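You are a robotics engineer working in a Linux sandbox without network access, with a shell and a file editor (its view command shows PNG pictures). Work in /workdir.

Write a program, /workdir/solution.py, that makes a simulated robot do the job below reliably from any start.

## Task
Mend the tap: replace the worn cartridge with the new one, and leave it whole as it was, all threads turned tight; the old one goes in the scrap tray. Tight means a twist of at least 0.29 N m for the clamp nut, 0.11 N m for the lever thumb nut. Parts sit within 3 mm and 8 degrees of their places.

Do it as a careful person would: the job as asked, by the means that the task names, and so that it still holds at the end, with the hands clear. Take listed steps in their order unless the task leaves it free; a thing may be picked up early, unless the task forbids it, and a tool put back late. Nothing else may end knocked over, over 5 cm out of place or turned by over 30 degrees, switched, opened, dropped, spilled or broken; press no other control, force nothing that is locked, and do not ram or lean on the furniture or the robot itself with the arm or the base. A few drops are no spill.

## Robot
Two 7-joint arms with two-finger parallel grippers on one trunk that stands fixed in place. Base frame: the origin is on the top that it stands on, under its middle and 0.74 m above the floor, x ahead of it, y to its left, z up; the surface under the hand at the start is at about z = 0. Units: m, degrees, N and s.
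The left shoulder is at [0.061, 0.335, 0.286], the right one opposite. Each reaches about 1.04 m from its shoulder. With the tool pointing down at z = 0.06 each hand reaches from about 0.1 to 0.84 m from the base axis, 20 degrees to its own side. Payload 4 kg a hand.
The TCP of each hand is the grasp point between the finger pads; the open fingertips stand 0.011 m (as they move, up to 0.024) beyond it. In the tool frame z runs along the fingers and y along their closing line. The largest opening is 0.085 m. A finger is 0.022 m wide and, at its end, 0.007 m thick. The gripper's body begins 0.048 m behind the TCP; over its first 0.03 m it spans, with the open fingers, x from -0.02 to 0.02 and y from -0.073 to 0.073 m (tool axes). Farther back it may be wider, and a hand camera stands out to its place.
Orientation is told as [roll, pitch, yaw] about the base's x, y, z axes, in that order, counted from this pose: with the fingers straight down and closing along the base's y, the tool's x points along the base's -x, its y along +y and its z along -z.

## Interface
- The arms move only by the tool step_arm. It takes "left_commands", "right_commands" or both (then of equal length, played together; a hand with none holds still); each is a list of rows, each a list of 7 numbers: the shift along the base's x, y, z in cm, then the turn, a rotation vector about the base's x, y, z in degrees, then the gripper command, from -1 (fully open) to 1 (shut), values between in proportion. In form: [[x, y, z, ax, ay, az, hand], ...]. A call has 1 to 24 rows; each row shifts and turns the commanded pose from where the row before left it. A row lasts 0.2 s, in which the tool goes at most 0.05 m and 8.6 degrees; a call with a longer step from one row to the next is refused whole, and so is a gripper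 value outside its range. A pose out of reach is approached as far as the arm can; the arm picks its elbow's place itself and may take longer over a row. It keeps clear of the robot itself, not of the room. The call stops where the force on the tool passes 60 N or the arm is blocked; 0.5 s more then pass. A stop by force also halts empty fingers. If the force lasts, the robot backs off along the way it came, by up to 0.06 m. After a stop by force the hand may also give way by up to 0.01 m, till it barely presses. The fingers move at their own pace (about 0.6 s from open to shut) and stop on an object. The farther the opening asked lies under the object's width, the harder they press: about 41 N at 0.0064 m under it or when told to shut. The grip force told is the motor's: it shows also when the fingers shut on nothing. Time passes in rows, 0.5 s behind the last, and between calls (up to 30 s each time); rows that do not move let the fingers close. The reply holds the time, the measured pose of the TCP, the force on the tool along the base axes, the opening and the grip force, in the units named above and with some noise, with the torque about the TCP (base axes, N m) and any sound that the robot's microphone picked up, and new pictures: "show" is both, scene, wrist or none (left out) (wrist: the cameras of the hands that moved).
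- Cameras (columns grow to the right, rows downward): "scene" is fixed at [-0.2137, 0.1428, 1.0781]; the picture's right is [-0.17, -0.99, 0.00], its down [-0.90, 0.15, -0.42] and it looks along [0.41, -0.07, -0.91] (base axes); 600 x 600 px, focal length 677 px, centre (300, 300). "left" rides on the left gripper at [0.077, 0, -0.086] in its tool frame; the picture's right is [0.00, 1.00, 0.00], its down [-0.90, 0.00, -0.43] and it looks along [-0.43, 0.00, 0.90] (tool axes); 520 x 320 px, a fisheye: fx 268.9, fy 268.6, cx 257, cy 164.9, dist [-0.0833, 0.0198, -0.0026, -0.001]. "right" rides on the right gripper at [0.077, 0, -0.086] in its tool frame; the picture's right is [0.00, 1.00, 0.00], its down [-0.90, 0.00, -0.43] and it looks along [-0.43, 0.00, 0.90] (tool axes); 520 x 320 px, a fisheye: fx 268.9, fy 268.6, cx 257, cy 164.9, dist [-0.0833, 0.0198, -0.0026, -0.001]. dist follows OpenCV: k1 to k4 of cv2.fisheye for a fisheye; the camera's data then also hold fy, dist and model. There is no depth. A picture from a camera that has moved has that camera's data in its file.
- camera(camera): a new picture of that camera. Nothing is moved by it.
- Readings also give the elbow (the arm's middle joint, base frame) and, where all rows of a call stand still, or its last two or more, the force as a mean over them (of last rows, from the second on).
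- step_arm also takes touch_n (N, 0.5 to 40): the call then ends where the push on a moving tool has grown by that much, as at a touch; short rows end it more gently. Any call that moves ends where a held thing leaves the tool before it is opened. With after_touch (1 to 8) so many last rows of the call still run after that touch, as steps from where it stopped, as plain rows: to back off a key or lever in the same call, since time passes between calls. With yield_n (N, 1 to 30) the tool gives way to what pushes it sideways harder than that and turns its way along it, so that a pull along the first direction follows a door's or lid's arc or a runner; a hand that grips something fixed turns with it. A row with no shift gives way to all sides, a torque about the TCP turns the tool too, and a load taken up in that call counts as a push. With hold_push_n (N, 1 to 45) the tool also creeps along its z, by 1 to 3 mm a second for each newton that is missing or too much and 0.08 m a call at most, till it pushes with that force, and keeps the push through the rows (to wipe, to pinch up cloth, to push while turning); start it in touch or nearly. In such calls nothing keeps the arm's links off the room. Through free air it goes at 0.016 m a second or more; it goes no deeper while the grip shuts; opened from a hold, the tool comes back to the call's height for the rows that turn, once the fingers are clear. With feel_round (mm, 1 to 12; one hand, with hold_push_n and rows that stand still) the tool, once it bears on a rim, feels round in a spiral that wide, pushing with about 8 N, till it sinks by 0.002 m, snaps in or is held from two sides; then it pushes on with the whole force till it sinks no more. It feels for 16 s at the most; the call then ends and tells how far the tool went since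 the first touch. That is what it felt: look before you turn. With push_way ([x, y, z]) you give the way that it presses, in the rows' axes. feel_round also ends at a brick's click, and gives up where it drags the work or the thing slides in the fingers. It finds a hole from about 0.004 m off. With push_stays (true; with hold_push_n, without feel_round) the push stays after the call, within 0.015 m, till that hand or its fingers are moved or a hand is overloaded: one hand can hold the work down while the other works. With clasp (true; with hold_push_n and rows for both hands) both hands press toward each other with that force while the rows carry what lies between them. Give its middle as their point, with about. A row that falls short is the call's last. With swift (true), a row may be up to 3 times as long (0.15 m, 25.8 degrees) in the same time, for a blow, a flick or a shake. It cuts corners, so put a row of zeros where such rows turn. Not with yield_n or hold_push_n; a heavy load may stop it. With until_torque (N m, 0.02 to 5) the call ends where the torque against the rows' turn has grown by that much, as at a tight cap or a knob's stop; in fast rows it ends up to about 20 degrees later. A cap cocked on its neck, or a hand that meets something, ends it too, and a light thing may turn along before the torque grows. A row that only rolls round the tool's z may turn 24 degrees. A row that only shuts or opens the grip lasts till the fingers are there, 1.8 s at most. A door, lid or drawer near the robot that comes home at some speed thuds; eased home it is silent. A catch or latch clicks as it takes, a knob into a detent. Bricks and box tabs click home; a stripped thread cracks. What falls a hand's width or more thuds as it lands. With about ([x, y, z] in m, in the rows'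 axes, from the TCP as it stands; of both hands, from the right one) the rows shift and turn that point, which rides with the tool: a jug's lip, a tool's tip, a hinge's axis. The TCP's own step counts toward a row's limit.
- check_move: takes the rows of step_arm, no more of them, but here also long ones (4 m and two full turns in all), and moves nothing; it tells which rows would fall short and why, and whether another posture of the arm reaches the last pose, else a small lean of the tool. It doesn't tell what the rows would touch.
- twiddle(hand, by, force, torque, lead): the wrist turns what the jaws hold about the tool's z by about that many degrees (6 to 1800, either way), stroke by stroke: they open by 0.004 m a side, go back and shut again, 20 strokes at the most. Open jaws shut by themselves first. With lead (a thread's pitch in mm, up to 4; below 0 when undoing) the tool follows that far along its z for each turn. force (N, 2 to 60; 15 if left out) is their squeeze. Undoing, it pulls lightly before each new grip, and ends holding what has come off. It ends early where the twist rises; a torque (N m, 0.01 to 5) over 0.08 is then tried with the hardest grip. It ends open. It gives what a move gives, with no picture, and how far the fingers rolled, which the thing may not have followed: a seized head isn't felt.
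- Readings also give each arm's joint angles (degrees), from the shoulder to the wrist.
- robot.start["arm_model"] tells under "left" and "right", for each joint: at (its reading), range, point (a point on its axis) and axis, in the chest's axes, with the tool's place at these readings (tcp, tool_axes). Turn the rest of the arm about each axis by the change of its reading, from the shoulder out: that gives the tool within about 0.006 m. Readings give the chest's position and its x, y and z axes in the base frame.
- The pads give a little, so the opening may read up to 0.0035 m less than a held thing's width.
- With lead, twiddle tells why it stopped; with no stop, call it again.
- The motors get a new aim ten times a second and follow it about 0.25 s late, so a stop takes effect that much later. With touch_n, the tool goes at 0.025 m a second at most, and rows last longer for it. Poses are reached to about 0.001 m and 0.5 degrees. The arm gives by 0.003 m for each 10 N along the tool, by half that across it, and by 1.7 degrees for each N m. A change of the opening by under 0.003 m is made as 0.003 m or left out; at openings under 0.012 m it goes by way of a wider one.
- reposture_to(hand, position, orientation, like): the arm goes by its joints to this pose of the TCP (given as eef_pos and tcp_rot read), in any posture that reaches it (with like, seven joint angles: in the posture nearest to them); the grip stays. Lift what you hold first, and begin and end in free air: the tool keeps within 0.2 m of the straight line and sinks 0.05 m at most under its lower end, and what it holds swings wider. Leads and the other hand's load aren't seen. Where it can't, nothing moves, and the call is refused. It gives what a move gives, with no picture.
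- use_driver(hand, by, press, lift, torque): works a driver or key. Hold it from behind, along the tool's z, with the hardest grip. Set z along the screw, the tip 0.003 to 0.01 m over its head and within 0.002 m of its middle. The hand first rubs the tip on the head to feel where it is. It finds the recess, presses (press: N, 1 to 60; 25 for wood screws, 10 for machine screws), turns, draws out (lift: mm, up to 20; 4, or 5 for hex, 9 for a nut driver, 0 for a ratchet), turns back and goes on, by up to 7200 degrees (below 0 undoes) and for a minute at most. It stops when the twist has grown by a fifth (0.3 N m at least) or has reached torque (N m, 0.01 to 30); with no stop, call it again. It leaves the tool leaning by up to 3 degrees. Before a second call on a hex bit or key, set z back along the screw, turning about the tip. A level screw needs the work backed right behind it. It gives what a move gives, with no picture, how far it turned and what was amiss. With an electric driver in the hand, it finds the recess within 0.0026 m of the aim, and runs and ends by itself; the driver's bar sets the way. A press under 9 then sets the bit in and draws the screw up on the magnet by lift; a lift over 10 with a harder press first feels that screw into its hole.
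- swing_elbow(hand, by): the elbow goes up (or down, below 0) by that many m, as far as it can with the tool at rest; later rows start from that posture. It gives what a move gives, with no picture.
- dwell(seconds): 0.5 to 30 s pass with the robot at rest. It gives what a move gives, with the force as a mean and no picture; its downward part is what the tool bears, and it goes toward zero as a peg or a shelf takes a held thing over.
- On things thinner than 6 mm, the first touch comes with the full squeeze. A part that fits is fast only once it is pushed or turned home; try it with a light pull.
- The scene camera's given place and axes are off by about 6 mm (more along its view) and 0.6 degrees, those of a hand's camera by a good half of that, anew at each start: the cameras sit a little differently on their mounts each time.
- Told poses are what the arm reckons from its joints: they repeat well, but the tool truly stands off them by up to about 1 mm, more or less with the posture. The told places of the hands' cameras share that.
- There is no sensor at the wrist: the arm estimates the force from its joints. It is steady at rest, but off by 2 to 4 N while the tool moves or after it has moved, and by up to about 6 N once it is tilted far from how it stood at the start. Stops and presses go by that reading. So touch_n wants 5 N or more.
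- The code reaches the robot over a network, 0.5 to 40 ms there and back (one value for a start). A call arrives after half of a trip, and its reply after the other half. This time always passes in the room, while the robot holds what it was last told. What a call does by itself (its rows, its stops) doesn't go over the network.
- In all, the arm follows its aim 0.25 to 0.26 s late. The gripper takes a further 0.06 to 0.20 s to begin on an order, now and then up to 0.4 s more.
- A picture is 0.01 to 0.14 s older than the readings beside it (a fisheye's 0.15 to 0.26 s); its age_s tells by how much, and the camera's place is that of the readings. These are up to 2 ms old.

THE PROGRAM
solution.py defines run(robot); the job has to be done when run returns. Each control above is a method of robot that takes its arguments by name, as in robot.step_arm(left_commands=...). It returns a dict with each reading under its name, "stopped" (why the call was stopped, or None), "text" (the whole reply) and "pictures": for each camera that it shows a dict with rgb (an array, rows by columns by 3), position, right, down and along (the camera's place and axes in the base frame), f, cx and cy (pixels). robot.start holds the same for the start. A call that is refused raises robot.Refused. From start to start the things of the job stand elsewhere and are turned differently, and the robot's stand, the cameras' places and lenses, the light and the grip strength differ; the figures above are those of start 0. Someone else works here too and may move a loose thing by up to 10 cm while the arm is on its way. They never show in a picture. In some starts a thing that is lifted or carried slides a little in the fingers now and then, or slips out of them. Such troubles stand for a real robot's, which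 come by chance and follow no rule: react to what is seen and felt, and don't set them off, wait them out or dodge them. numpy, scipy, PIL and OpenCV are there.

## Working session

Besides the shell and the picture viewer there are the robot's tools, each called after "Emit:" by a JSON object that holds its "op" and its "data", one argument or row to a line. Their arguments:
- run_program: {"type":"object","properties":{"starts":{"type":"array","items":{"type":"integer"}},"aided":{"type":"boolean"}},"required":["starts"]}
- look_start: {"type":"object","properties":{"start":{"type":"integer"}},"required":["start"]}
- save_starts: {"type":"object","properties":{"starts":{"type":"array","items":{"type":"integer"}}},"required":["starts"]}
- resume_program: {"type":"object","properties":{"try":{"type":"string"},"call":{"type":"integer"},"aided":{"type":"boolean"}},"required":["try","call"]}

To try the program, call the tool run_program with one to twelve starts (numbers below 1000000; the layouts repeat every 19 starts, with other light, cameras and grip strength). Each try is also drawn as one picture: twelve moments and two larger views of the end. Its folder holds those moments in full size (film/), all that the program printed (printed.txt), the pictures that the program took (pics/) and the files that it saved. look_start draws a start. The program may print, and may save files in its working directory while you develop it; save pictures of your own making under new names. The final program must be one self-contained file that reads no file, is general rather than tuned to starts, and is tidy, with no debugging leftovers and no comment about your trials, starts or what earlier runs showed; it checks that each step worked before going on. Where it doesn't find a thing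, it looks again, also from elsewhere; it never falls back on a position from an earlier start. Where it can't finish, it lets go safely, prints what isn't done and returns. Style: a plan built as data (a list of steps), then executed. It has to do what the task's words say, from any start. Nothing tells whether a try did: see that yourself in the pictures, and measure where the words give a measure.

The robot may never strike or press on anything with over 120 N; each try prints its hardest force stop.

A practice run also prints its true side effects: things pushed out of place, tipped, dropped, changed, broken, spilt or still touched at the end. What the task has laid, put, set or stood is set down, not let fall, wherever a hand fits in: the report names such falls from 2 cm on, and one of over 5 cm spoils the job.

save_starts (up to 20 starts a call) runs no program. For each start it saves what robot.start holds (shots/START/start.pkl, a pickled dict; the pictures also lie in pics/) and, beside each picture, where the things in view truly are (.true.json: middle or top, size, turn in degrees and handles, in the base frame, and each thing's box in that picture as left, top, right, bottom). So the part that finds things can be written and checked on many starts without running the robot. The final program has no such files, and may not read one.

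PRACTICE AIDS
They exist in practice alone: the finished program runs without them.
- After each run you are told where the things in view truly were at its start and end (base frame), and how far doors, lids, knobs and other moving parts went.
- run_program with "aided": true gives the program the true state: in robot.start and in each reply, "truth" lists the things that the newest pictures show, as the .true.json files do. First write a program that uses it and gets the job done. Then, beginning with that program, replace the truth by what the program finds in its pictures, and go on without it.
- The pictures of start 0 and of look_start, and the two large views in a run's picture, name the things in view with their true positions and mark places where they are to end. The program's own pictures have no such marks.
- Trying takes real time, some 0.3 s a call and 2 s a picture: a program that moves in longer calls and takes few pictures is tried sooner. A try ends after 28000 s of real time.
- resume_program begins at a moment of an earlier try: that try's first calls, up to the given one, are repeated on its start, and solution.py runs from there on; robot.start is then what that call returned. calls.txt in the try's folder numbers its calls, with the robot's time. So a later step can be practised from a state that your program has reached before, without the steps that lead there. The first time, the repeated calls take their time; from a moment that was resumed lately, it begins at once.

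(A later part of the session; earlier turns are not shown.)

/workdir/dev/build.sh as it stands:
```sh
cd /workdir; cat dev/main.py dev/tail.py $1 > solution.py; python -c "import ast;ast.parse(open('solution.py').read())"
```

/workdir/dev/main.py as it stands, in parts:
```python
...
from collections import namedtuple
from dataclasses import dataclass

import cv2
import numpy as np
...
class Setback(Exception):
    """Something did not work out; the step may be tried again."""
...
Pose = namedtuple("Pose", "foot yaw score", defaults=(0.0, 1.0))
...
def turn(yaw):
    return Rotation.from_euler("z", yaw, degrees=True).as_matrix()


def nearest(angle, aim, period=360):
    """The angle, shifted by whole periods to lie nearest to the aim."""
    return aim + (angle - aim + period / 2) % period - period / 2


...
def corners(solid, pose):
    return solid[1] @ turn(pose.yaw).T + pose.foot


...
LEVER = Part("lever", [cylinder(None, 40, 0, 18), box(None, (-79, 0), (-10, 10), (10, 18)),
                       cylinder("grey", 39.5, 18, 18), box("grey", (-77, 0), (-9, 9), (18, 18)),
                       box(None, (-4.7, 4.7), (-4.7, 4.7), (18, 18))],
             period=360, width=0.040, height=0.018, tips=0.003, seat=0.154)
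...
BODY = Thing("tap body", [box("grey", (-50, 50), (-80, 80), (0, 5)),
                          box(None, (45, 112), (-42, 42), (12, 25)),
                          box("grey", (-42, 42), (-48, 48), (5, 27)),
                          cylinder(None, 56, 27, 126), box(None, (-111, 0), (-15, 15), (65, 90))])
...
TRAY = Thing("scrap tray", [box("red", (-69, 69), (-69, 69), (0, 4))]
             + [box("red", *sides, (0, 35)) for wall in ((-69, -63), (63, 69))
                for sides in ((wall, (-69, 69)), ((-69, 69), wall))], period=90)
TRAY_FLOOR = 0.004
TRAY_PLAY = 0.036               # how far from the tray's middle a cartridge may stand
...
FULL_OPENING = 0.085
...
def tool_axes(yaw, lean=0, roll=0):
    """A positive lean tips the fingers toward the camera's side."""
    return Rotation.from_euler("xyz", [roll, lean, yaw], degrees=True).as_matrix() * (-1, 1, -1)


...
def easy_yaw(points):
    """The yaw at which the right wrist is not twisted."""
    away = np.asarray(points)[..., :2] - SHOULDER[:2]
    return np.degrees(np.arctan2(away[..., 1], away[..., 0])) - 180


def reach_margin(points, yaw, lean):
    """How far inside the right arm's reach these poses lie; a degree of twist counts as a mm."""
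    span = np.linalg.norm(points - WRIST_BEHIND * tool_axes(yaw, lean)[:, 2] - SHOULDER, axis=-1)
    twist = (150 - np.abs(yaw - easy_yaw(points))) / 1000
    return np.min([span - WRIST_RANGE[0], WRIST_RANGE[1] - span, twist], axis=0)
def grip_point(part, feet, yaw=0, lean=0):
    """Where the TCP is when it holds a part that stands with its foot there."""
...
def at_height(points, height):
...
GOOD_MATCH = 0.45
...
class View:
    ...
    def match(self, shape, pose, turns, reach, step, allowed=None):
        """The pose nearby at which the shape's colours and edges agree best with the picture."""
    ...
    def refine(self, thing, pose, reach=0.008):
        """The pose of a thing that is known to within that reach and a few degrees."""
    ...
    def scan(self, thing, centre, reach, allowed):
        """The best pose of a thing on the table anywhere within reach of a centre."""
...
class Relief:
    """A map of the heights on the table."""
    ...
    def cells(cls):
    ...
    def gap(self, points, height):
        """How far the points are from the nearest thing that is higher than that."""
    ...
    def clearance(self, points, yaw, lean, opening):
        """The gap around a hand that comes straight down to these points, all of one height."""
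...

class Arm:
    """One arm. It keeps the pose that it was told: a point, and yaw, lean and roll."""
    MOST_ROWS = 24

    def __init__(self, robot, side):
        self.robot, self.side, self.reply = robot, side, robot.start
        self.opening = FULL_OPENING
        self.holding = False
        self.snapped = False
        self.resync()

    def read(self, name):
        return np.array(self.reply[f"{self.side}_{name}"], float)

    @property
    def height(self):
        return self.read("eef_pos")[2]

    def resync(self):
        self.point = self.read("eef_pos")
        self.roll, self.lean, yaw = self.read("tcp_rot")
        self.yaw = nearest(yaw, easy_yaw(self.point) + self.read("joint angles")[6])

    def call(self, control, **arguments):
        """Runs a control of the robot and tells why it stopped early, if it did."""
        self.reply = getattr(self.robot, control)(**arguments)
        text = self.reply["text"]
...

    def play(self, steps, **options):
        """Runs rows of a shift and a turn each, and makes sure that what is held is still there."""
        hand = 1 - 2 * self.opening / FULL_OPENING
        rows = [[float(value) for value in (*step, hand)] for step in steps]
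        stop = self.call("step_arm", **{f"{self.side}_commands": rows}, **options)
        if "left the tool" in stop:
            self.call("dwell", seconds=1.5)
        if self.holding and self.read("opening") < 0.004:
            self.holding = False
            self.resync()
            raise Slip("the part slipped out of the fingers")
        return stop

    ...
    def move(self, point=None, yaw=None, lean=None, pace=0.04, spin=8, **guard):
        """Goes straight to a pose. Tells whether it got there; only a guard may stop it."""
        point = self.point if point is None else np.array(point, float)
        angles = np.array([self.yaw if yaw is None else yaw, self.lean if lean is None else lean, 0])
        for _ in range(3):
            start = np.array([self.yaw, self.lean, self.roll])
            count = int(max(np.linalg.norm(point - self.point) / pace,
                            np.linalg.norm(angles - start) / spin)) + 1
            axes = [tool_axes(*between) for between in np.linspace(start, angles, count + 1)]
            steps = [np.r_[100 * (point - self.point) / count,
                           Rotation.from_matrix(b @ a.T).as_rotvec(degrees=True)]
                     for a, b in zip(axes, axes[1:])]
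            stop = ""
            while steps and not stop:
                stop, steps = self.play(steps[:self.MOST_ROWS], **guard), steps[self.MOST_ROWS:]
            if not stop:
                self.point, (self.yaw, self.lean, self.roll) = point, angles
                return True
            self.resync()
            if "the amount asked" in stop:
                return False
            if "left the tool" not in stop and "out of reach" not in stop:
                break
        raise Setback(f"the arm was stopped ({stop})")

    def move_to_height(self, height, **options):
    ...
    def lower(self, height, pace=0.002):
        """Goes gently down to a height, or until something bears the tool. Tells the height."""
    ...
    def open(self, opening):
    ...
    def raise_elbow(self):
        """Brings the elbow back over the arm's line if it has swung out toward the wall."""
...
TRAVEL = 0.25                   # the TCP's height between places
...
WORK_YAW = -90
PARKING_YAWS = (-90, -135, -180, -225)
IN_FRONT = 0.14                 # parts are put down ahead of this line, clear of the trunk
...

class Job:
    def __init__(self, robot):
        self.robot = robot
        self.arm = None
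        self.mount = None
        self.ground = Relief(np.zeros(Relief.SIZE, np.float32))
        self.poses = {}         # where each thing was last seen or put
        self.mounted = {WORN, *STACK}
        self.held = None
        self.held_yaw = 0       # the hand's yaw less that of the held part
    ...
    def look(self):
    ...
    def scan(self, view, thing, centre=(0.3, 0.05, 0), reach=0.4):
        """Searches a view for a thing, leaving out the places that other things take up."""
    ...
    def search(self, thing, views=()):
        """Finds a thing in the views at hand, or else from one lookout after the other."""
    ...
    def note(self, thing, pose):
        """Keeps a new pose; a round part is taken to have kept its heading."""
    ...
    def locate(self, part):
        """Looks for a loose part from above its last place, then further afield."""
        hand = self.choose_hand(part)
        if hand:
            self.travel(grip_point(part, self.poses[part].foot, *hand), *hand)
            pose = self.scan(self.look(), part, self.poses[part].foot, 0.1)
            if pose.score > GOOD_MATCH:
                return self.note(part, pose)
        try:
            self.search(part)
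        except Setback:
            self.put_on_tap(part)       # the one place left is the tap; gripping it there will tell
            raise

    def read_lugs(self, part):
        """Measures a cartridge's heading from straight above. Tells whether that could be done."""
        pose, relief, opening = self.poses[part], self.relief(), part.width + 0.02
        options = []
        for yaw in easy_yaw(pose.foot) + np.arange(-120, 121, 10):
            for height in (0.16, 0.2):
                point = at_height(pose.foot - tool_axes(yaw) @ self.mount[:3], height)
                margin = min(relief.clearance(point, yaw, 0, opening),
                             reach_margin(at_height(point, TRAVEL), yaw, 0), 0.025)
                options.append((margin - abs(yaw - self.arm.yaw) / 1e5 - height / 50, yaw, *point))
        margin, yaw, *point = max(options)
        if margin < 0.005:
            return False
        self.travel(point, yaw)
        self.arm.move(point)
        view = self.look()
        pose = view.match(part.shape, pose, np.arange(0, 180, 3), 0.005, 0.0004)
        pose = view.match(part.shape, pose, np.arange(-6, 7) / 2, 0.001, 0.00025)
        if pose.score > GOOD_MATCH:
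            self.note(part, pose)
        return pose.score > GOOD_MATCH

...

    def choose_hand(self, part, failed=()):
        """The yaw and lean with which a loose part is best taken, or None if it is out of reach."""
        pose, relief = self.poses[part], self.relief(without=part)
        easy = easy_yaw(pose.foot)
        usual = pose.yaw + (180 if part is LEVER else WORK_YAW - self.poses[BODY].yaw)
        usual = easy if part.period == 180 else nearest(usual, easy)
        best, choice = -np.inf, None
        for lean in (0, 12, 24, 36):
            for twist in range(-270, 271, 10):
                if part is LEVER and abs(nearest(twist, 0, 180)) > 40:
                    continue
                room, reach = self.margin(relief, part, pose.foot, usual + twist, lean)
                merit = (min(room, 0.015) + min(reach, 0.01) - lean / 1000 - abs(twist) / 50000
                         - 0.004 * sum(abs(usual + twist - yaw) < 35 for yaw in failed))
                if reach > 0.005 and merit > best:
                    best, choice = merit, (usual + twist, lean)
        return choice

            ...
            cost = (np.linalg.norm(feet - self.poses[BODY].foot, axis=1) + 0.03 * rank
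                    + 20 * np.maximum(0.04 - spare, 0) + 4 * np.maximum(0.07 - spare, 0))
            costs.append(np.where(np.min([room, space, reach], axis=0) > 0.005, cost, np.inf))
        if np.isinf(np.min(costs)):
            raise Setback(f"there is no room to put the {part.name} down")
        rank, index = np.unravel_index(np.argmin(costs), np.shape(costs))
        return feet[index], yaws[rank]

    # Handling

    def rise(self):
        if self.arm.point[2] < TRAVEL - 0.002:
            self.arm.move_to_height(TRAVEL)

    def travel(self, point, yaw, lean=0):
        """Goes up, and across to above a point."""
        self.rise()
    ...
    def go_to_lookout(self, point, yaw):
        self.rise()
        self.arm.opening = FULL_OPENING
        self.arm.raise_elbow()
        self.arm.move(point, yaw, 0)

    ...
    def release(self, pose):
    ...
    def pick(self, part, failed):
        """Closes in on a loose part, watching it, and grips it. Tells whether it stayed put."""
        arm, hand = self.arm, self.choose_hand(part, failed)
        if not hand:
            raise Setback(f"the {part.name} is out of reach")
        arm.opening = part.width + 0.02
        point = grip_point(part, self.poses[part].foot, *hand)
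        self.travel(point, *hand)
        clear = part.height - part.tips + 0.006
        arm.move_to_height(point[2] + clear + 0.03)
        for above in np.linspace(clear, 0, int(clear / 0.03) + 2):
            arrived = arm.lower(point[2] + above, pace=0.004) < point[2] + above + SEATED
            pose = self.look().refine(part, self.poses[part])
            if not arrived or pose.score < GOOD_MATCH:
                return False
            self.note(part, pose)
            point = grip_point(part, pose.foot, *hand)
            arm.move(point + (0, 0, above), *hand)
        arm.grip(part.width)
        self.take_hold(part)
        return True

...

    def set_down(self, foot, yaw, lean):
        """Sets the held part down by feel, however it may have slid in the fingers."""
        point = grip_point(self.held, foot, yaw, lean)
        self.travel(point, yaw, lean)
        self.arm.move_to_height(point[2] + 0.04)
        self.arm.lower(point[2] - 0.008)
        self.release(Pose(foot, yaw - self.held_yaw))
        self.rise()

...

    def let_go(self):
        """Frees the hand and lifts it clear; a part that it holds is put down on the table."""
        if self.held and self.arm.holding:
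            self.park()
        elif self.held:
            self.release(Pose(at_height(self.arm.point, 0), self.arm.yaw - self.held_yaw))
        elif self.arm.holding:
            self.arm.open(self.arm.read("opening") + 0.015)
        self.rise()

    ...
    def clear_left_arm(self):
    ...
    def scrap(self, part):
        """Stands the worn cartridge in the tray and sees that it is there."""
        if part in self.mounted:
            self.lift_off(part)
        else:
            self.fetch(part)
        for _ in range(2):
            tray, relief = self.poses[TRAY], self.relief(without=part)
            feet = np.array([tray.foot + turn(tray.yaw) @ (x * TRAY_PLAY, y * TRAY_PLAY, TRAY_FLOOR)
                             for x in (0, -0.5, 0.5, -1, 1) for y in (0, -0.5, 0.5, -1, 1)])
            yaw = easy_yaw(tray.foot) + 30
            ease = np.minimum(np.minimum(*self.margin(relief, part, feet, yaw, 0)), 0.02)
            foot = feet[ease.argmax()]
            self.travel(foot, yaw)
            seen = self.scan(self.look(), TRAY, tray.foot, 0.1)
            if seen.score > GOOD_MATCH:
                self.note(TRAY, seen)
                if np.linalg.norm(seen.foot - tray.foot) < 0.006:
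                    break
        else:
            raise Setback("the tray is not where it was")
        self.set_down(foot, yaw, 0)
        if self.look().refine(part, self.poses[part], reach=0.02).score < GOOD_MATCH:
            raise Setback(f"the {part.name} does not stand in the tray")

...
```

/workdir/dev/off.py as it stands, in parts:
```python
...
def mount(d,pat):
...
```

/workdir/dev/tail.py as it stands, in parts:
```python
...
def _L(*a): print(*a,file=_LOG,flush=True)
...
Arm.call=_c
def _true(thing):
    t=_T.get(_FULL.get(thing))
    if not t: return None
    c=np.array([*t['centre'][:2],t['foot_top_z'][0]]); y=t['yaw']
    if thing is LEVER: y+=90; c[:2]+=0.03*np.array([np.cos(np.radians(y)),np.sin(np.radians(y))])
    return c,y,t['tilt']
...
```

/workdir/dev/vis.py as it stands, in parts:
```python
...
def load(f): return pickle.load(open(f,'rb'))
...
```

```bash
cd /workdir && head -5 runs/029_start42/log.txt | cut -c1-250; cat > dev/x1.py <<'E'


def run(robot):
    job=Job(robot); job.clear_left_arm(); arm=job.arm
    left=Arm(robot,'left'); left.reply=arm.reply
    job.go_to_lookout((0.25,0.13,0.25),-150)
    def chk(p,yaw,lean=0):
        rows=[]; a,pa=tool_axes(arm.yaw,arm.lean),arm.point
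        for q in (at_height(p,0.25),np.array(p)):
            b=tool_axes(yaw,lean)
            rows.append([*map(float,100*(q-pa)),*map(float,Rotation.from_matrix(b@a.T).as_rotvec(degrees=True)),0]); a,pa=b,q
        return robot.check_move(right_commands=rows)
    r=chk((0.125,0.233,0.066),-163); print(r)
    r=chk((0.25,0.233,0.066),-163); print(r)
    for rest,dy in (((0.25,0.68,0.40),0),((0.06,0.85,0.35),30),((0.06,0.9,0.25),0)):
        left.reply=robot.dwell(seconds=0.5); left.resync()
        try: left.move(rest,left.yaw+dy,0)
        except Setback as e: print(e,left.reply['text'][:300])
        print(rest,left.read('elbow'),left.read('joint angles'))
        print([(y,'' if 'short' not in (t:=chk((0.125,0.233,0.066),y)['text']) else 'X') for y in range(-260,-60,20)])
E
bash dev/build.sh dev/x1.py
```

```text
## move the left arm aside
1 clear_left_arm t3 p 249.9 679.3 400.8 r -0.2 0.0 -26.8 F -0 0 0 T 0.10 o 85.3 g0 q7 -83 ey 0.39 
## find the tap, the tray and the new cartridge
2 go_to_lookout<survey t6 p 330.1 -0.8 420.0 r 0.0 0.0 -90.1 F 2 -2 1 T -0.05 o 85.3 g0 q7 44 ey -0.23 
3 rest<shoot<survey t7 p 330.4 -0.7 419.7 r 0.0 0.0 -89.9 F 1 -2 1 T -0.03 o 85.3 g0 q7 44 ey -0.23 
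```

Emit:
{"op": "run_program", "data": {
  "starts": [42],
  "aided": true
}}

```text
start 42: the program ran to its end; ended at 16 s after 40 calls; force stops 0; side effects: none; picture: runs/030_start42/film.png
truly, at the start (base frame, m): new cartridge middle [0.125, 0.233, 0.044], turned 169.0 degrees; tap lever middle [0.195, 0.13, 0.163], turned -90.0 degrees; tap dome middle [0.225, 0.13, 0.131], turned -90.0 degrees; lever cap middle [0.225, 0.13, 0.181], turned -90.0 degrees; scrap tray top [0.158, -0.054, 0.004], turned -69.0 degrees; leaflet middle [0.517, 0.119, 0.133], turned -90.0 degrees; scrap tray middle [0.158, -0.054, 0.018], turned -69.0 degrees
truly, at the end (base frame, m): new cartridge middle [0.125, 0.233, 0.044], turned 169.0 degrees; tap lever middle [0.195, 0.13, 0.163], turned -90.0 degrees; tap dome middle [0.225, 0.13, 0.131], turned -90.0 degrees; lever cap middle [0.225, 0.13, 0.181], turned -90.0 degrees; scrap tray top [0.158, -0.054, 0.004], turned -69.0 degrees; leaflet middle [0.517, 0.119, 0.133], turned -90.0 degrees; scrap tray middle [0.158, -0.054, 0.018], turned -69.0 degrees
0, 0.089]}, {'name': 'tap lever', 'centre': [0.195, 0.13, 0.163], 'size': [0.04, 0.1, 0.018], 'yaw': -90.0, 'tilt': 0, 'foot_top_z': [0.154, 0.172]}, {'name': 'tap dome', 'centre': [0.225, 0.13, 0.131], 'size': [0.055, 0.055, 0.038], 'yaw': -90.0, 'tilt': 0, 'foot_top_z': [0.112, 0.151]}, {'name': 'lever cap', 'centre': [0.225, 0.13, 0.181], 'size': [0.037, 0.037, 0.017], 'yaw': -90.0, 'tilt': 0, 'foot_top_z': [0.173, 0.19]}, {'name': 'scrap tray', 'top': [0.158, -0.054, 0.004], 'size': [0.126, 0.126], 'yaw': -69.0}, {'name': 'leaflet', 'centre': [0.517, 0.119, 0.133], 'size': [0.42, 0.193, 0.265], 'yaw': -90.0, 'tilt': 0, 'foot_top_z':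 [0.0, 0.265]}, {'name': 'scrap tray', 'centre': [0.158, -0.054, 0.018], 'size': [0.14, 0.14, 0.035], 'yaw': -69.0, 'tilt': 0, 'foot_top_z': [0.0, 0.035]}], 'pictures': {}}
{'stopped': None, 'text': 'every row is in reach', 'every row is in reach': '', 'truth': [{'name': 'new cartridge', 'centre': [0.125, 0.233, 0.044], 'size': [0.042, 0.035, 0.088], 'yaw': 169.0, 'tilt': 0, 'foot_top_z': [0.0, 0.089]}, {'name': 'tap lever', 'centre': [0.195, 0.13, 0.163], 'size': [0.04, 0.1, 0.018], 'yaw': -90.0, 'tilt': 0, 'foot_top_z': [0.154, 0.172]}, {'name': 'tap dome', 'centre': [0.225, 0.13, 0.131], 'size': [0.055, 0.055, 0.038], 'yaw': -90.0, 'tilt': 0, 'foot_top_z': [0.112, 0.151]}, {'name': 'lever cap', 'centre': [0.225, 0.13, 0.181], 'size': [0.037, 0.037, 0.017], 'yaw': -90.0, 'tilt': 0, 'foot_top_z': [0.173, 0.19]}, {'name': 'scrap tray', 'top': [0.158, -0.054, 0.004], 'size': [0.126, 0.126], 'yaw': -69.0}, {'name': 'leaflet', 'centre': [0.517, 0.119, 0.133], 'size': [0.42, 0.193, 0.265], 'yaw': -90.0, 'tilt': 0, 'foot_top_z': [0.0, 0.265]}, {'name': 'scrap tray', 'centre': [0.158, -0.054, 0.018], 'size': [0.14, 0.14, 0.035], 'yaw': -69.0, 'tilt': 0, 'foot_top_z': [0.0, 0.035]}], 'pictures': {}}
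(0.25, 0.68, 0.4) [0.141  0.3879 0.6951] [-31.4  13.1  40.3  77.2  -8.3  93.  -82.6]
[(-260, 'X'), (-240, 'X'), (-220, 'X'), (-200, 'X'), (-180, 'X'), (-160, 'X'), (-140, 'X'), (-120, 'X'), (-100, 'X'), (-80, 'X')]
(0.06, 0.85, 0.35) [0.1469 0.549  0.6338] [-66.4  33.4  48.1  60.8 -24.1  94.9 -75.7]
[(-260, 'X'), (-240, 'X'), (-220, 'X'), (-200, ''), (-180, 'X'), (-160, 'X'), (-140, 'X'), (-120, 'X'), (-100, 'X'), (-80, 'X')]
(0.06, 0.9, 0.25) [0.155  0.6029 0.591 ] [-69.4  42.8  45.3  62.9 -28.9  85.  -74.5]
[(-260, 'X'), (-240, 'X'), (-220, 'X'), (-200, ''), (-180, 'X'), (-160, 'X'), (-140, 'X'), (-120, 'X'), (-100, 'X'), (-80, 'X')]
```

```bash
cd /workdir && head -1 runs/030_start42/printed.txt | cut -c1-900; grep -n "def \|check_move" dev/lib1.py | head -40; ls dev runs | head -120; python - <<'E'
import pickle
s=pickle.load(open('shots/0/start.pkl','rb')) if __import__('os').path.exists('shots/0/start.pkl') else None
print(s['arm_model'] if s else None)
E
```

```text
{'stopped': None, 'text': 'right hand would fall short: row 1, 2 (row 1: the arm would meet the other arm; short by 0.027 m and 2.0 degrees; no clear posture reaches the last pose from here; it does with the tool turned by [29.0, 9.0, 0.0] degrees about the base axes)', 'right hand would fall short': 'row 1, 2 (row 1: the arm would meet the other arm; short by 0.027 m and 2.0 degrees; no clear posture reaches the last pose from here; it does with the tool turned by [29.0, 9.0, 0.0] degrees about the base axes)', 'truth': [{'name': 'new cartridge', 'centre': [0.125, 0.233, 0.044], 'size': [0.042, 0.035, 0.088], 'yaw': 169.0, 'tilt': 0, 'foot_top_z': [0.0, 0.089]}, {'name': 'tap lever', 'centre': [0.195, 0.13, 0.163], 'size': [0.04, 0.1, 0.018], 'yaw': -90.0, 'tilt': 0, 'foot_top_z': [0.154, 0.172]}, {'name':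 'tap dome', 'centre': [0.225, 0.13, 0.131], 'size': [0.055, 0.055, 0.038], 'yaw':
4:def rpy(r,p,y): return Rot.from_euler('xyz',[r,p,y],degrees=True).as_matrix()@R0
5:def g_of(w): return float(np.clip(1-2*w/0.085,-1,1))
6:def wrap(a,per=360): return (a+per/2)%per-per/2
7:def tip(w):
11:    def __init__(s,robot,hand):
15:    def sync(s):
17:    def val(s,k): return s.r[s.h+'_'+k]
19:    def p(s): return np.array(s.val('eef_pos'))
21:    def R(s): return rpy(*s.val('tcp_rot'))
23:    def F(s): return np.array(s.val('contact_force'))
25:    def q7(s): return s.val('joint angles')[6]
26:    def bearing(s,p): return np.degrees(np.arctan2(p[1]-s.sh[1],p[0]-s.sh[0]))
27:    def yaw_for(s,p,q7): return s.yaw+s.bearing(p)-s.bearing(s.cp)+s.sign*(q7-s.q7)
28:    def easy(s,p,yaw,per=360,q7=0):
30:    def log(s,tag=''):
36:    def rows(s,rows,tag='',**k):
43:    def go(s,p=None,yaw=None,g=None,v=0.04,w=8,tag='go',lean=0,**k):
54:    def z(s,z,**k): return s.go([s.cp[0],s.cp[1],z],**k)
55:    def grip(s,g,tag='grip'): return s.rows([[0,0,0,0,0,0,g]],tag)
56:    def pic(s,name,cam=None):
60:    def call(s,name,**k):
62:def only(P,*names):
70:def hold_z(n): w,f,h,t=PARTS[n]; return t+tip(w)
71:def fetch(a,n,xy,yaw,centre=True):
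dev:
a.png
aided1.py
b.png
build.sh
col.py
col2.py
hand.py
head.py
lay.py
lib0.py
lib1.py
m0.png
m12.png
m18.png
m6.png
main.py
mo.py
mont.py
mount.py
off.py
p1.py
p2.py
p3.py
p4.py
p5.py
p6.py
p7.py
p8.py
p9.py
reach.py
refcal.pkl
show.py
sum.sh
t1.py
t2.out
t2.py
t3.py
tail.py
tri.py
v
vis.py
x1.py
z.py

runs:
002_start0
003_start10
004_start10
005_start10
006_start10
007_start10
008_start10
009_start10
010_start10
011_start10
012_start10
013_start10
014_start10
015_start10
016_start10
018_start10
019_start10
020_start10
021_start10
022_start10
023_start0
023_start9
024_start0
024_start1
024_start4
024_start9
025_start1
025_start11
025_start12
025_start13
025_start14
025_start2
025_start3
025_start4
025_start5
025_start6
025_start7
025_start8
026_start14
027_start0
027_start10
027_start15
027_start16
027_start17
027_start18
027_start2
027_start24
027_start33
027_start4
027_start7
027_start9
028_start41
028_start45
029_start42
029_start57
030_start42
{'left': {'at': [14.16, 15.2, 40.23, 85.25, -9.81, 83.12, -153.78], 'range': [[-175.0, 175.0], [-126.0, 126.0], [-175.0, 175.0], [2.0, 145.0], [-175.0, 175.0], [-117.0, 117.0], [-175.0, 175.0]], 'point': [[0.06, 0.33, -0.1283], [0.0613, 0.3352, 0.0], [0.1164, 0.3279, 0.2031], [0.1725, 0.3087, 0.405], [0.3607, 0.3946, 0.379], [0.4551, 0.4409, 0.3664], [0.4553, 0.4408, 0.1989]], 'axis': [[0.0, 0.0, -1.0], [0.2446, 0.9696, 0.0], [0.2542, -0.0641, 0.965], [-0.4176, 0.8927, 0.1693], [0.8904, 0.4392, -0.1195], [-0.4424, 0.8968, 0.0001], [0.0002, 0.0002, -1.0]], 'slides': [False, False, False, False, False, False, False], 'tcp': [0.4553, 0.4409, 0.0569], 'tool_axes': [[-1.0, -0.0006, -0.0002], [-0.0006, 1.0, 0.0002], [0.0002, 0.0002, -1.0]]}, 'right': {'at': [41.06, 15.35, -0.54, 61.9, 0.15, 102.72, 138.46], 'range': [[-175.0, 175.0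], [-126.0, 126.0], [-175.0, 175.0], [2.0, 145.0], [-175.0, 175.0], [-117.0, 117.0], [-175.0, 175.0]], 'point': [[0.06, -0.33, -0.1283], [0.0635, -0.3341, 0.0], [0.1097, -0.3023, 0.2029], [0.1475, -0.2609, 0.4058], [0.2954, -0.1213, 0.4518], [0.3726, -0.0527, 0.4752], [0.3725, -0.0525, 0.3077]], 'axis': [[0.0, 0.0, 1.0], [-0.6568, 0.754, 0.0], [-0.1996, -0.1739, -0.9643], [-0.6636, 0.7481, 0.0025], [-0.73, -0.6469, -0.2207], [-0.6632, 0.7484, 0.0], [-0.0004, -0.0003, 1.0]], 'slides': [False, False, False, False, False, False, False], 'tcp': [0.3726, -0.0525, 0.1657], 'tool_axes': [[-1.0, -0.0002, -0.0004], [-0.0002, 1.0, 0.0003], [0.0004, 0.0003, -1.0]]}}
```

```bash
cd /workdir && python - <<'E'
import re,collections
t0=0;by=collections.Counter();n=collections.Counter();st=collections.OrderedDict();cur=None
for l in open('runs/029_start57/log.txt'):
    if l.startswith('##'): cur=l[3:-1]; st[cur]=0; continue
    m=re.match(r'(\d+) (\S+) t(\d+)',l)
    if m:
        t=int(m[3]); k='<'.join(m[2].split('<')[:2]); by[k]+=t-t0; n[k]+=1; st[cur]+=t-t0; t0=t
print(dict(st))
for k,v in by.most_common(22): print(k,v,n[k])
E
ls -l --time-style=full-iso runs/029_start57/ runs/029_start42 | awk '{print $7,$9}' | grep -E "003_|log.txt|film.png|look" | sed -n '1p;2p;12p;13p;14p;15p;16p;17p;40,60p'; grep -m3 "clamp\|travel" runs/027_start4/log.txt | cut -c1-200; ls runs/027_start4 | head -30
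```

```text
{'move the left arm aside': 3, 'find the tap, the tray and the new cartridge': 39, 'take off the cap': 34, 'centre on the stem': 11, 'take off the thumb nut': 112, 'take off the lever': 24, 'take off the dome': 24, 'take off the stop ring': 22, 'take off the clamp nut': 94, 'put the worn cartridge in the scrap tray': 27, 'fit the new cartridge': 57, 'fit the clamp nut': 123, 'fit the stop ring': 36, 'fit the dome': 63, 'fit the lever': 37, 'straighten the lever': 1, 'fit the thumb nut': 135, 'fit the cap': 48, 'take the hand away': 3}
lower<insert 78 22
screw_on<fit 75 19
open<grip 57 39
swing_back<screw_on 50 30
swing_back<unscrew 49 28
lower<set_down 43 14
rest<shoot 42 35
open<swing_back 38 29
unscrew<lift_off 37 14
travel<reach_for 33 7
lower<pick 28 16
lower<touch_top 28 14
pick<fetch 26 23
survey 23 3
rest<swing_back 21 29
rise<travel 18 10
comes_along<unscrew 18 26
travel<locate 17 7
travel<insert 16 7
open<release 15 14
travel<set_down 14 7
rise<set_down 14 7
02:16:35.915258082 003_survey.pkl
02:17:08.854217162 009_look.pkl
00:00:00.000000000 film.png
02:24:42.208227346 log.txt
02:16:36.202860432 003_survey.pkl
02:17:10.539767428 009_look.pkl
02:17:13.959829974 011_look.pkl
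02:17:17.426430253 013_look.pkl
02:30:34.960193294 402_look.pkl
02:30:39.314844328 404_look.pkl
02:30:44.336683590 408_look.pkl
02:30:47.138285934 411_look.pkl
02:33:51.351843284 488_look.pkl
02:33:56.331965446 492_look.pkl
02:33:59.466460658 495_look.pkl
00:00:00.000000000 film.png
02:34:39.875352950 log.txt
001_surveyB.pkl
002_surveyA.pkl
003_tap90.pkl
004_tap180.pkl
005_tap265.pkl
006_low180.pkl
007_low90.pkl
008_low265.pkl
cal.npy
calls.txt
film
film.png
log.txt
mount.npy
pics
printed.txt
solution.py
```

```bash
cd /workdir && for d in runs/027_* ; do echo $d $(ls -l --time-style=full-iso $d | awk '/001_|log.txt/{print substr($7,1,8)}') $(tail -1 $d/calls.txt | cut -c1-40); done; grep -n "new" runs/027_start4/log.txt | head -20 | cut -c1-220
```

```text
runs/027_start0 01:27:41 01:28:27 55 44.2 s step_arm
runs/027_start10 01:27:22 01:28:11 55 45.8 s step_arm
runs/027_start15 01:27:01 01:27:52 55 47.6 s step_arm
runs/027_start16 01:26:59 01:27:49 55 46.6 s step_arm
runs/027_start17 01:27:16 01:28:07 55 46.0 s step_arm
runs/027_start18 01:27:39 01:28:27 55 47.9 s step_arm
runs/027_start2 01:27:20 01:28:11 55 47.0 s step_arm
runs/027_start24 01:27:42 01:28:29 55 45.4 s step_arm
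runs/027_start33 01:27:44 01:28:29 55 45.7 s step_arm
runs/027_start4 01:27:21 01:28:04 46 39.9 s step_arm
runs/027_start7 01:27:00 01:27:46 49 43.0 s step_arm
runs/027_start9 01:27:00 01:27:52 55 46.1 s step_arm
14:{'stopped': None, 'text': 'right hand would fall short: row 1, 2 (row 1: joint 6 at its end (1 is at the shoulder); short by 0.252 m and 0.0 degrees; another posture of the arm reaches the last pose)', 'right hand wou
15:{'stopped': None, 'text': 'every row is in reach', 'every row is in reach': '', 'truth': [{'name': 'new cartridge', 'centre': [0.125, 0.233, 0.044], 'size': [0.042, 0.035, 0.088], 'yaw': 169.0, 'tilt': 0, 'foot_top_z'
```

```bash
cd /workdir && python - <<'E'
s=open('dev/main.py').read()
def rep(a,b):
    global s
    assert s.count(a)==1,(s.count(a),a)
    s=s.replace(a,b)
def between(a,b,new):
    global s
    i=s.index(a); j=s.index(b,i)
    s=s[:i]+new+s[j:]
rep('''class Arm:
''','''def steps_between(start, end, pace, spin):
    """Even steps, each a shift in cm and a turn, between two poses: x, y, z, yaw, lean, roll."""
    change = end - start
    count = int(max(np.linalg.norm(change[:3]) / pace, np.linalg.norm(change[3:]) / spin)) + 1
    axes = [tool_axes(*angles) for angles in np.linspace(start[3:], end[3:], count + 1)]
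    return [np.r_[100 * change[:3] / count, Rotation.from_matrix(b @ a.T).as_rotvec(degrees=True)]
            for a, b in zip(axes, axes[1:])]


class Arm:
''')
rep('''    def resync(self):''','''    @property
    def pose(self):
        return np.r_[self.point, self.yaw, self.lean, self.roll]

    def resync(self):''')
between('''    def play(self, steps''','''        if "left the tool" in stop:
            self.call("dwell"''','''    def commands(self, steps):
        hand = 1 - 2 * self.opening / FULL_OPENING
        return {f"{self.side}_commands": [[float(value) for value in (*step, hand)] for step in steps]}

    def can_follow(self, *poses):
        """Asks the robot whether the way through these poses is in reach."""
        steps = [step for start, end in zip((self.pose, *poses), poses)
                 for step in steps_between(start, end, pace=0.3, spin=30)]
        return "short" not in self.robot.check_move(**self.commands(steps))["text"]

    def play(self, steps, **options):
        """Runs rows of a shift and a turn each, and makes sure that what is held is still there."""
        stop = self.call("step_arm", **self.commands(steps), **options)
''')
between('''        angles = np.array([self.yaw if yaw is None''','''            while steps and not stop:''','''        angles = (self.yaw if yaw is None else yaw, self.lean if lean is None else lean, 0)
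        for _ in range(3):
            steps, stop = steps_between(self.pose, np.r_[point, angles], pace, spin), ""
''')
between('''    def read_lugs(self, part):''','''        view = self.look()
        pose = view.match(part.shape, pose, np.arange(0, 180''','''    def read_lugs(self, part):
        """Measures a cartridge's heading from straight above. Tells whether that could be done."""
        pose, relief, options = self.poses[part], self.relief(), []
        for yaw in easy_yaw(pose.foot) + np.arange(-120, 121, 10):
            for height in (0.16, 0.2):
                point = at_height(pose.foot - tool_axes(yaw) @ self.mount[:3], height)
                margin = min(relief.clearance(point, yaw, 0, self.arm.opening),
                             reach_margin(at_height(point, TRAVEL), yaw, 0), 0.025)
                if margin > 0.005:
                    options.append(Option(margin - abs(yaw - self.arm.yaw) / 1e5 - height / 50,
                                          point, yaw))
        best = self.best_in_reach(options)
        if not best:
            return False
        self.travel(best.point, best.yaw)
        self.arm.move(best.point)
''')
between('''    def choose_hand(self''','''    # Handling''','''    def best_in_reach(self, options):
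        """The best option to which the robot can go up, across and down, or None."""
        risen = np.r_[at_height(self.arm.point, max(self.arm.point[2], TRAVEL)), self.arm.pose[3:]]
        for option in sorted(options, key=lambda option: -option.merit)[:150]:
            way = [np.r_[point, option.yaw, option.lean, 0]
                   for point in (at_height(option.point, TRAVEL), option.point)]
            if self.arm.can_follow(risen, *way):
                return option
        return None

    def choose_hand(self, part, failed=()):
        """How a loose part is best taken, if possible not at a yaw that has failed."""
        pose, relief, options = self.poses[part], self.relief(without=part), []
        easy = easy_yaw(pose.foot)
        usual = pose.yaw + (180 if part is LEVER else WORK_YAW - self.poses[BODY].yaw)
        usual = easy if part.period == 180 else nearest(usual, easy)
        for lean in (0, 12, 24, 36):
            for twist in range(-270, 271, 10):
                if part is LEVER and abs(nearest(twist, 0, 180)) > 40:
                    continue
                yaw = usual + twist
                room, reach = self.margin(relief, part, pose.foot, yaw, lean)
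                merit = (min(room, 0.015) + min(reach, 0.01) - lean / 1000 - abs(twist) / 50000
                         - 0.004 * sum(abs(yaw - other) < 35 for other in failed))
                if reach > 0.005:
                    options.append(Option(merit, grip_point(part, pose.foot, yaw, lean), yaw, lean))
        return self.best_in_reach(options)

    def choose_spot(self, part):
        """A roomy place near the tap to put the held part down."""
        relief, lean, options = self.relief(without=part), self.arm.lean, []
        feet = Relief.cells()[::2, ::2]
        feet = feet[feet[..., 0] > IN_FRONT]
        for rank, yaw in enumerate(PARKING_YAWS):
            room, reach = self.margin(relief, part, feet, yaw, lean)
            outline = [corner for solid in part.shape if solid[0]
                       for corner in corners(solid, Pose(0, yaw - self.held_yaw))]
            space = np.min([relief.gap(feet + corner, 0) for corner in outline], axis=0)
            spare = np.min([room + 0.02, space, reach / 2], axis=0)
            costs = (np.linalg.norm(feet - self.poses[BODY].foot, axis=1) + 0.03 * rank
                     + 20 * np.maximum(0.04 - spare, 0) + 4 * np.maximum(0.07 - spare, 0))
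            points = grip_point(part, feet, yaw, lean)
            options += [Option(-costs[i], points[i], yaw, lean, feet[i])
                        for i in np.flatnonzero(np.min([room, space, reach], axis=0) > 0.005)]
        return self.best_in_reach(options)

    def choose_tray_spot(self, part):
        """A place in the tray, as near its middle as the arm allows."""
        tray, relief, options = self.poses[TRAY], self.relief(without=part), []
        for x, y in product(np.linspace(-TRAY_PLAY, TRAY_PLAY, 5), repeat=2):
            foot = tray.foot + turn(tray.yaw) @ (x, y, TRAY_FLOOR)
            for yaw in easy_yaw(foot) + np.arange(-60, 91, 30):
                merit = (min(*self.margin(relief, part, foot, yaw, 0), 0.02)
                         - np.hypot(x, y) / 50 - abs(yaw - self.arm.yaw) / 1e5)
                options.append(Option(merit, grip_point(part, foot), yaw, 0, foot))
        return self.best_in_reach(options)

''')
rep('''class Job:
''','''Option = namedtuple("Option", "merit point yaw lean foot", defaults=(0, None))


class Job:
''')
rep('''from dataclasses import dataclass
''','''from dataclasses import dataclass
from itertools import product
''')
rep('''            self.travel(grip_point(part, self.poses[part].foot, *hand), *hand)
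''','''            self.travel(hand.point, hand.yaw, hand.lean)
''')
rep('''        arm, hand = self.arm, self.choose_hand(part, failed)
        if not hand:
            raise Setback(f"the {part.name} is out of reach")
        arm.opening = part.width + 0.02
        point = grip_point(part, self.poses[part].foot, *hand)
''','''        arm, best = self.arm, self.choose_hand(part, failed)
        if not best:
            raise Setback(f"the {part.name} is out of reach")
        point, hand = best.point, (best.yaw, best.lean)
        arm.opening = part.width + 0.02
''')
between('''    def set_down(self''','''    def let_go(self''','''    def set_down(self, spot):
        """Sets the held part down by feel, however it may have slid in the fingers."""
        self.travel(spot.point, spot.yaw, spot.lean)
        self.arm.move_to_height(spot.point[2] + 0.04)
        self.arm.lower(spot.point[2] - 0.008)
        self.release(Pose(spot.foot, spot.yaw - self.held_yaw))
        self.rise()

    def park(self):
        spot = self.choose_spot(self.held)
        if not spot:
            raise Setback(f"there is no room to put the {self.held.name} down")
        self.set_down(spot)

''')
between('''        for _ in range(2):
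            tray, relief = self.poses[TRAY]''','''        if self.look().refine(part, self.poses[part], reach=0.02)''','''        for _ in range(3):
            tray, spot = self.poses[TRAY], self.choose_tray_spot(part)
            if not spot:
                raise Setback("the tray is out of reach")
            self.travel(spot.point, spot.yaw)
            seen = self.scan(self.look(), TRAY, tray.foot, 0.1)
            if seen.score > GOOD_MATCH:
                self.note(TRAY, seen)
                if np.linalg.norm(seen.foot - tray.foot) < 0.006:
                    break
            else:
                self.search(TRAY)
        else:
            raise Setback("the tray is not where it was")
        self.set_down(spot)
''')
rep('''        self.arm.opening = FULL_OPENING
        self.arm.raise_elbow()
''','''        if not self.held:
            self.arm.opening = FULL_OPENING
        self.arm.raise_elbow()
''')
open('dev/main.py','w').write(s)
t=open('dev/tail.py').read()
t=t.replace('''def _true(thing):''','''_cf=Arm.can_follow
def _f(s,*p):
    ok=_cf(s,*p); _S['n']+=1
    if not ok: _L(f"{_S['n']} check X",np.round(p[-1]*[1000,1000,1000,1,1,1]))
    return ok
Arm.can_follow=_f
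def _true(thing):''')
open('dev/tail.py','w').write(t)
E
bash dev/build.sh; python -m pyflakes dev/main.py 2>&1 | head
```

```text
python3.13: No module named pyflakes
```

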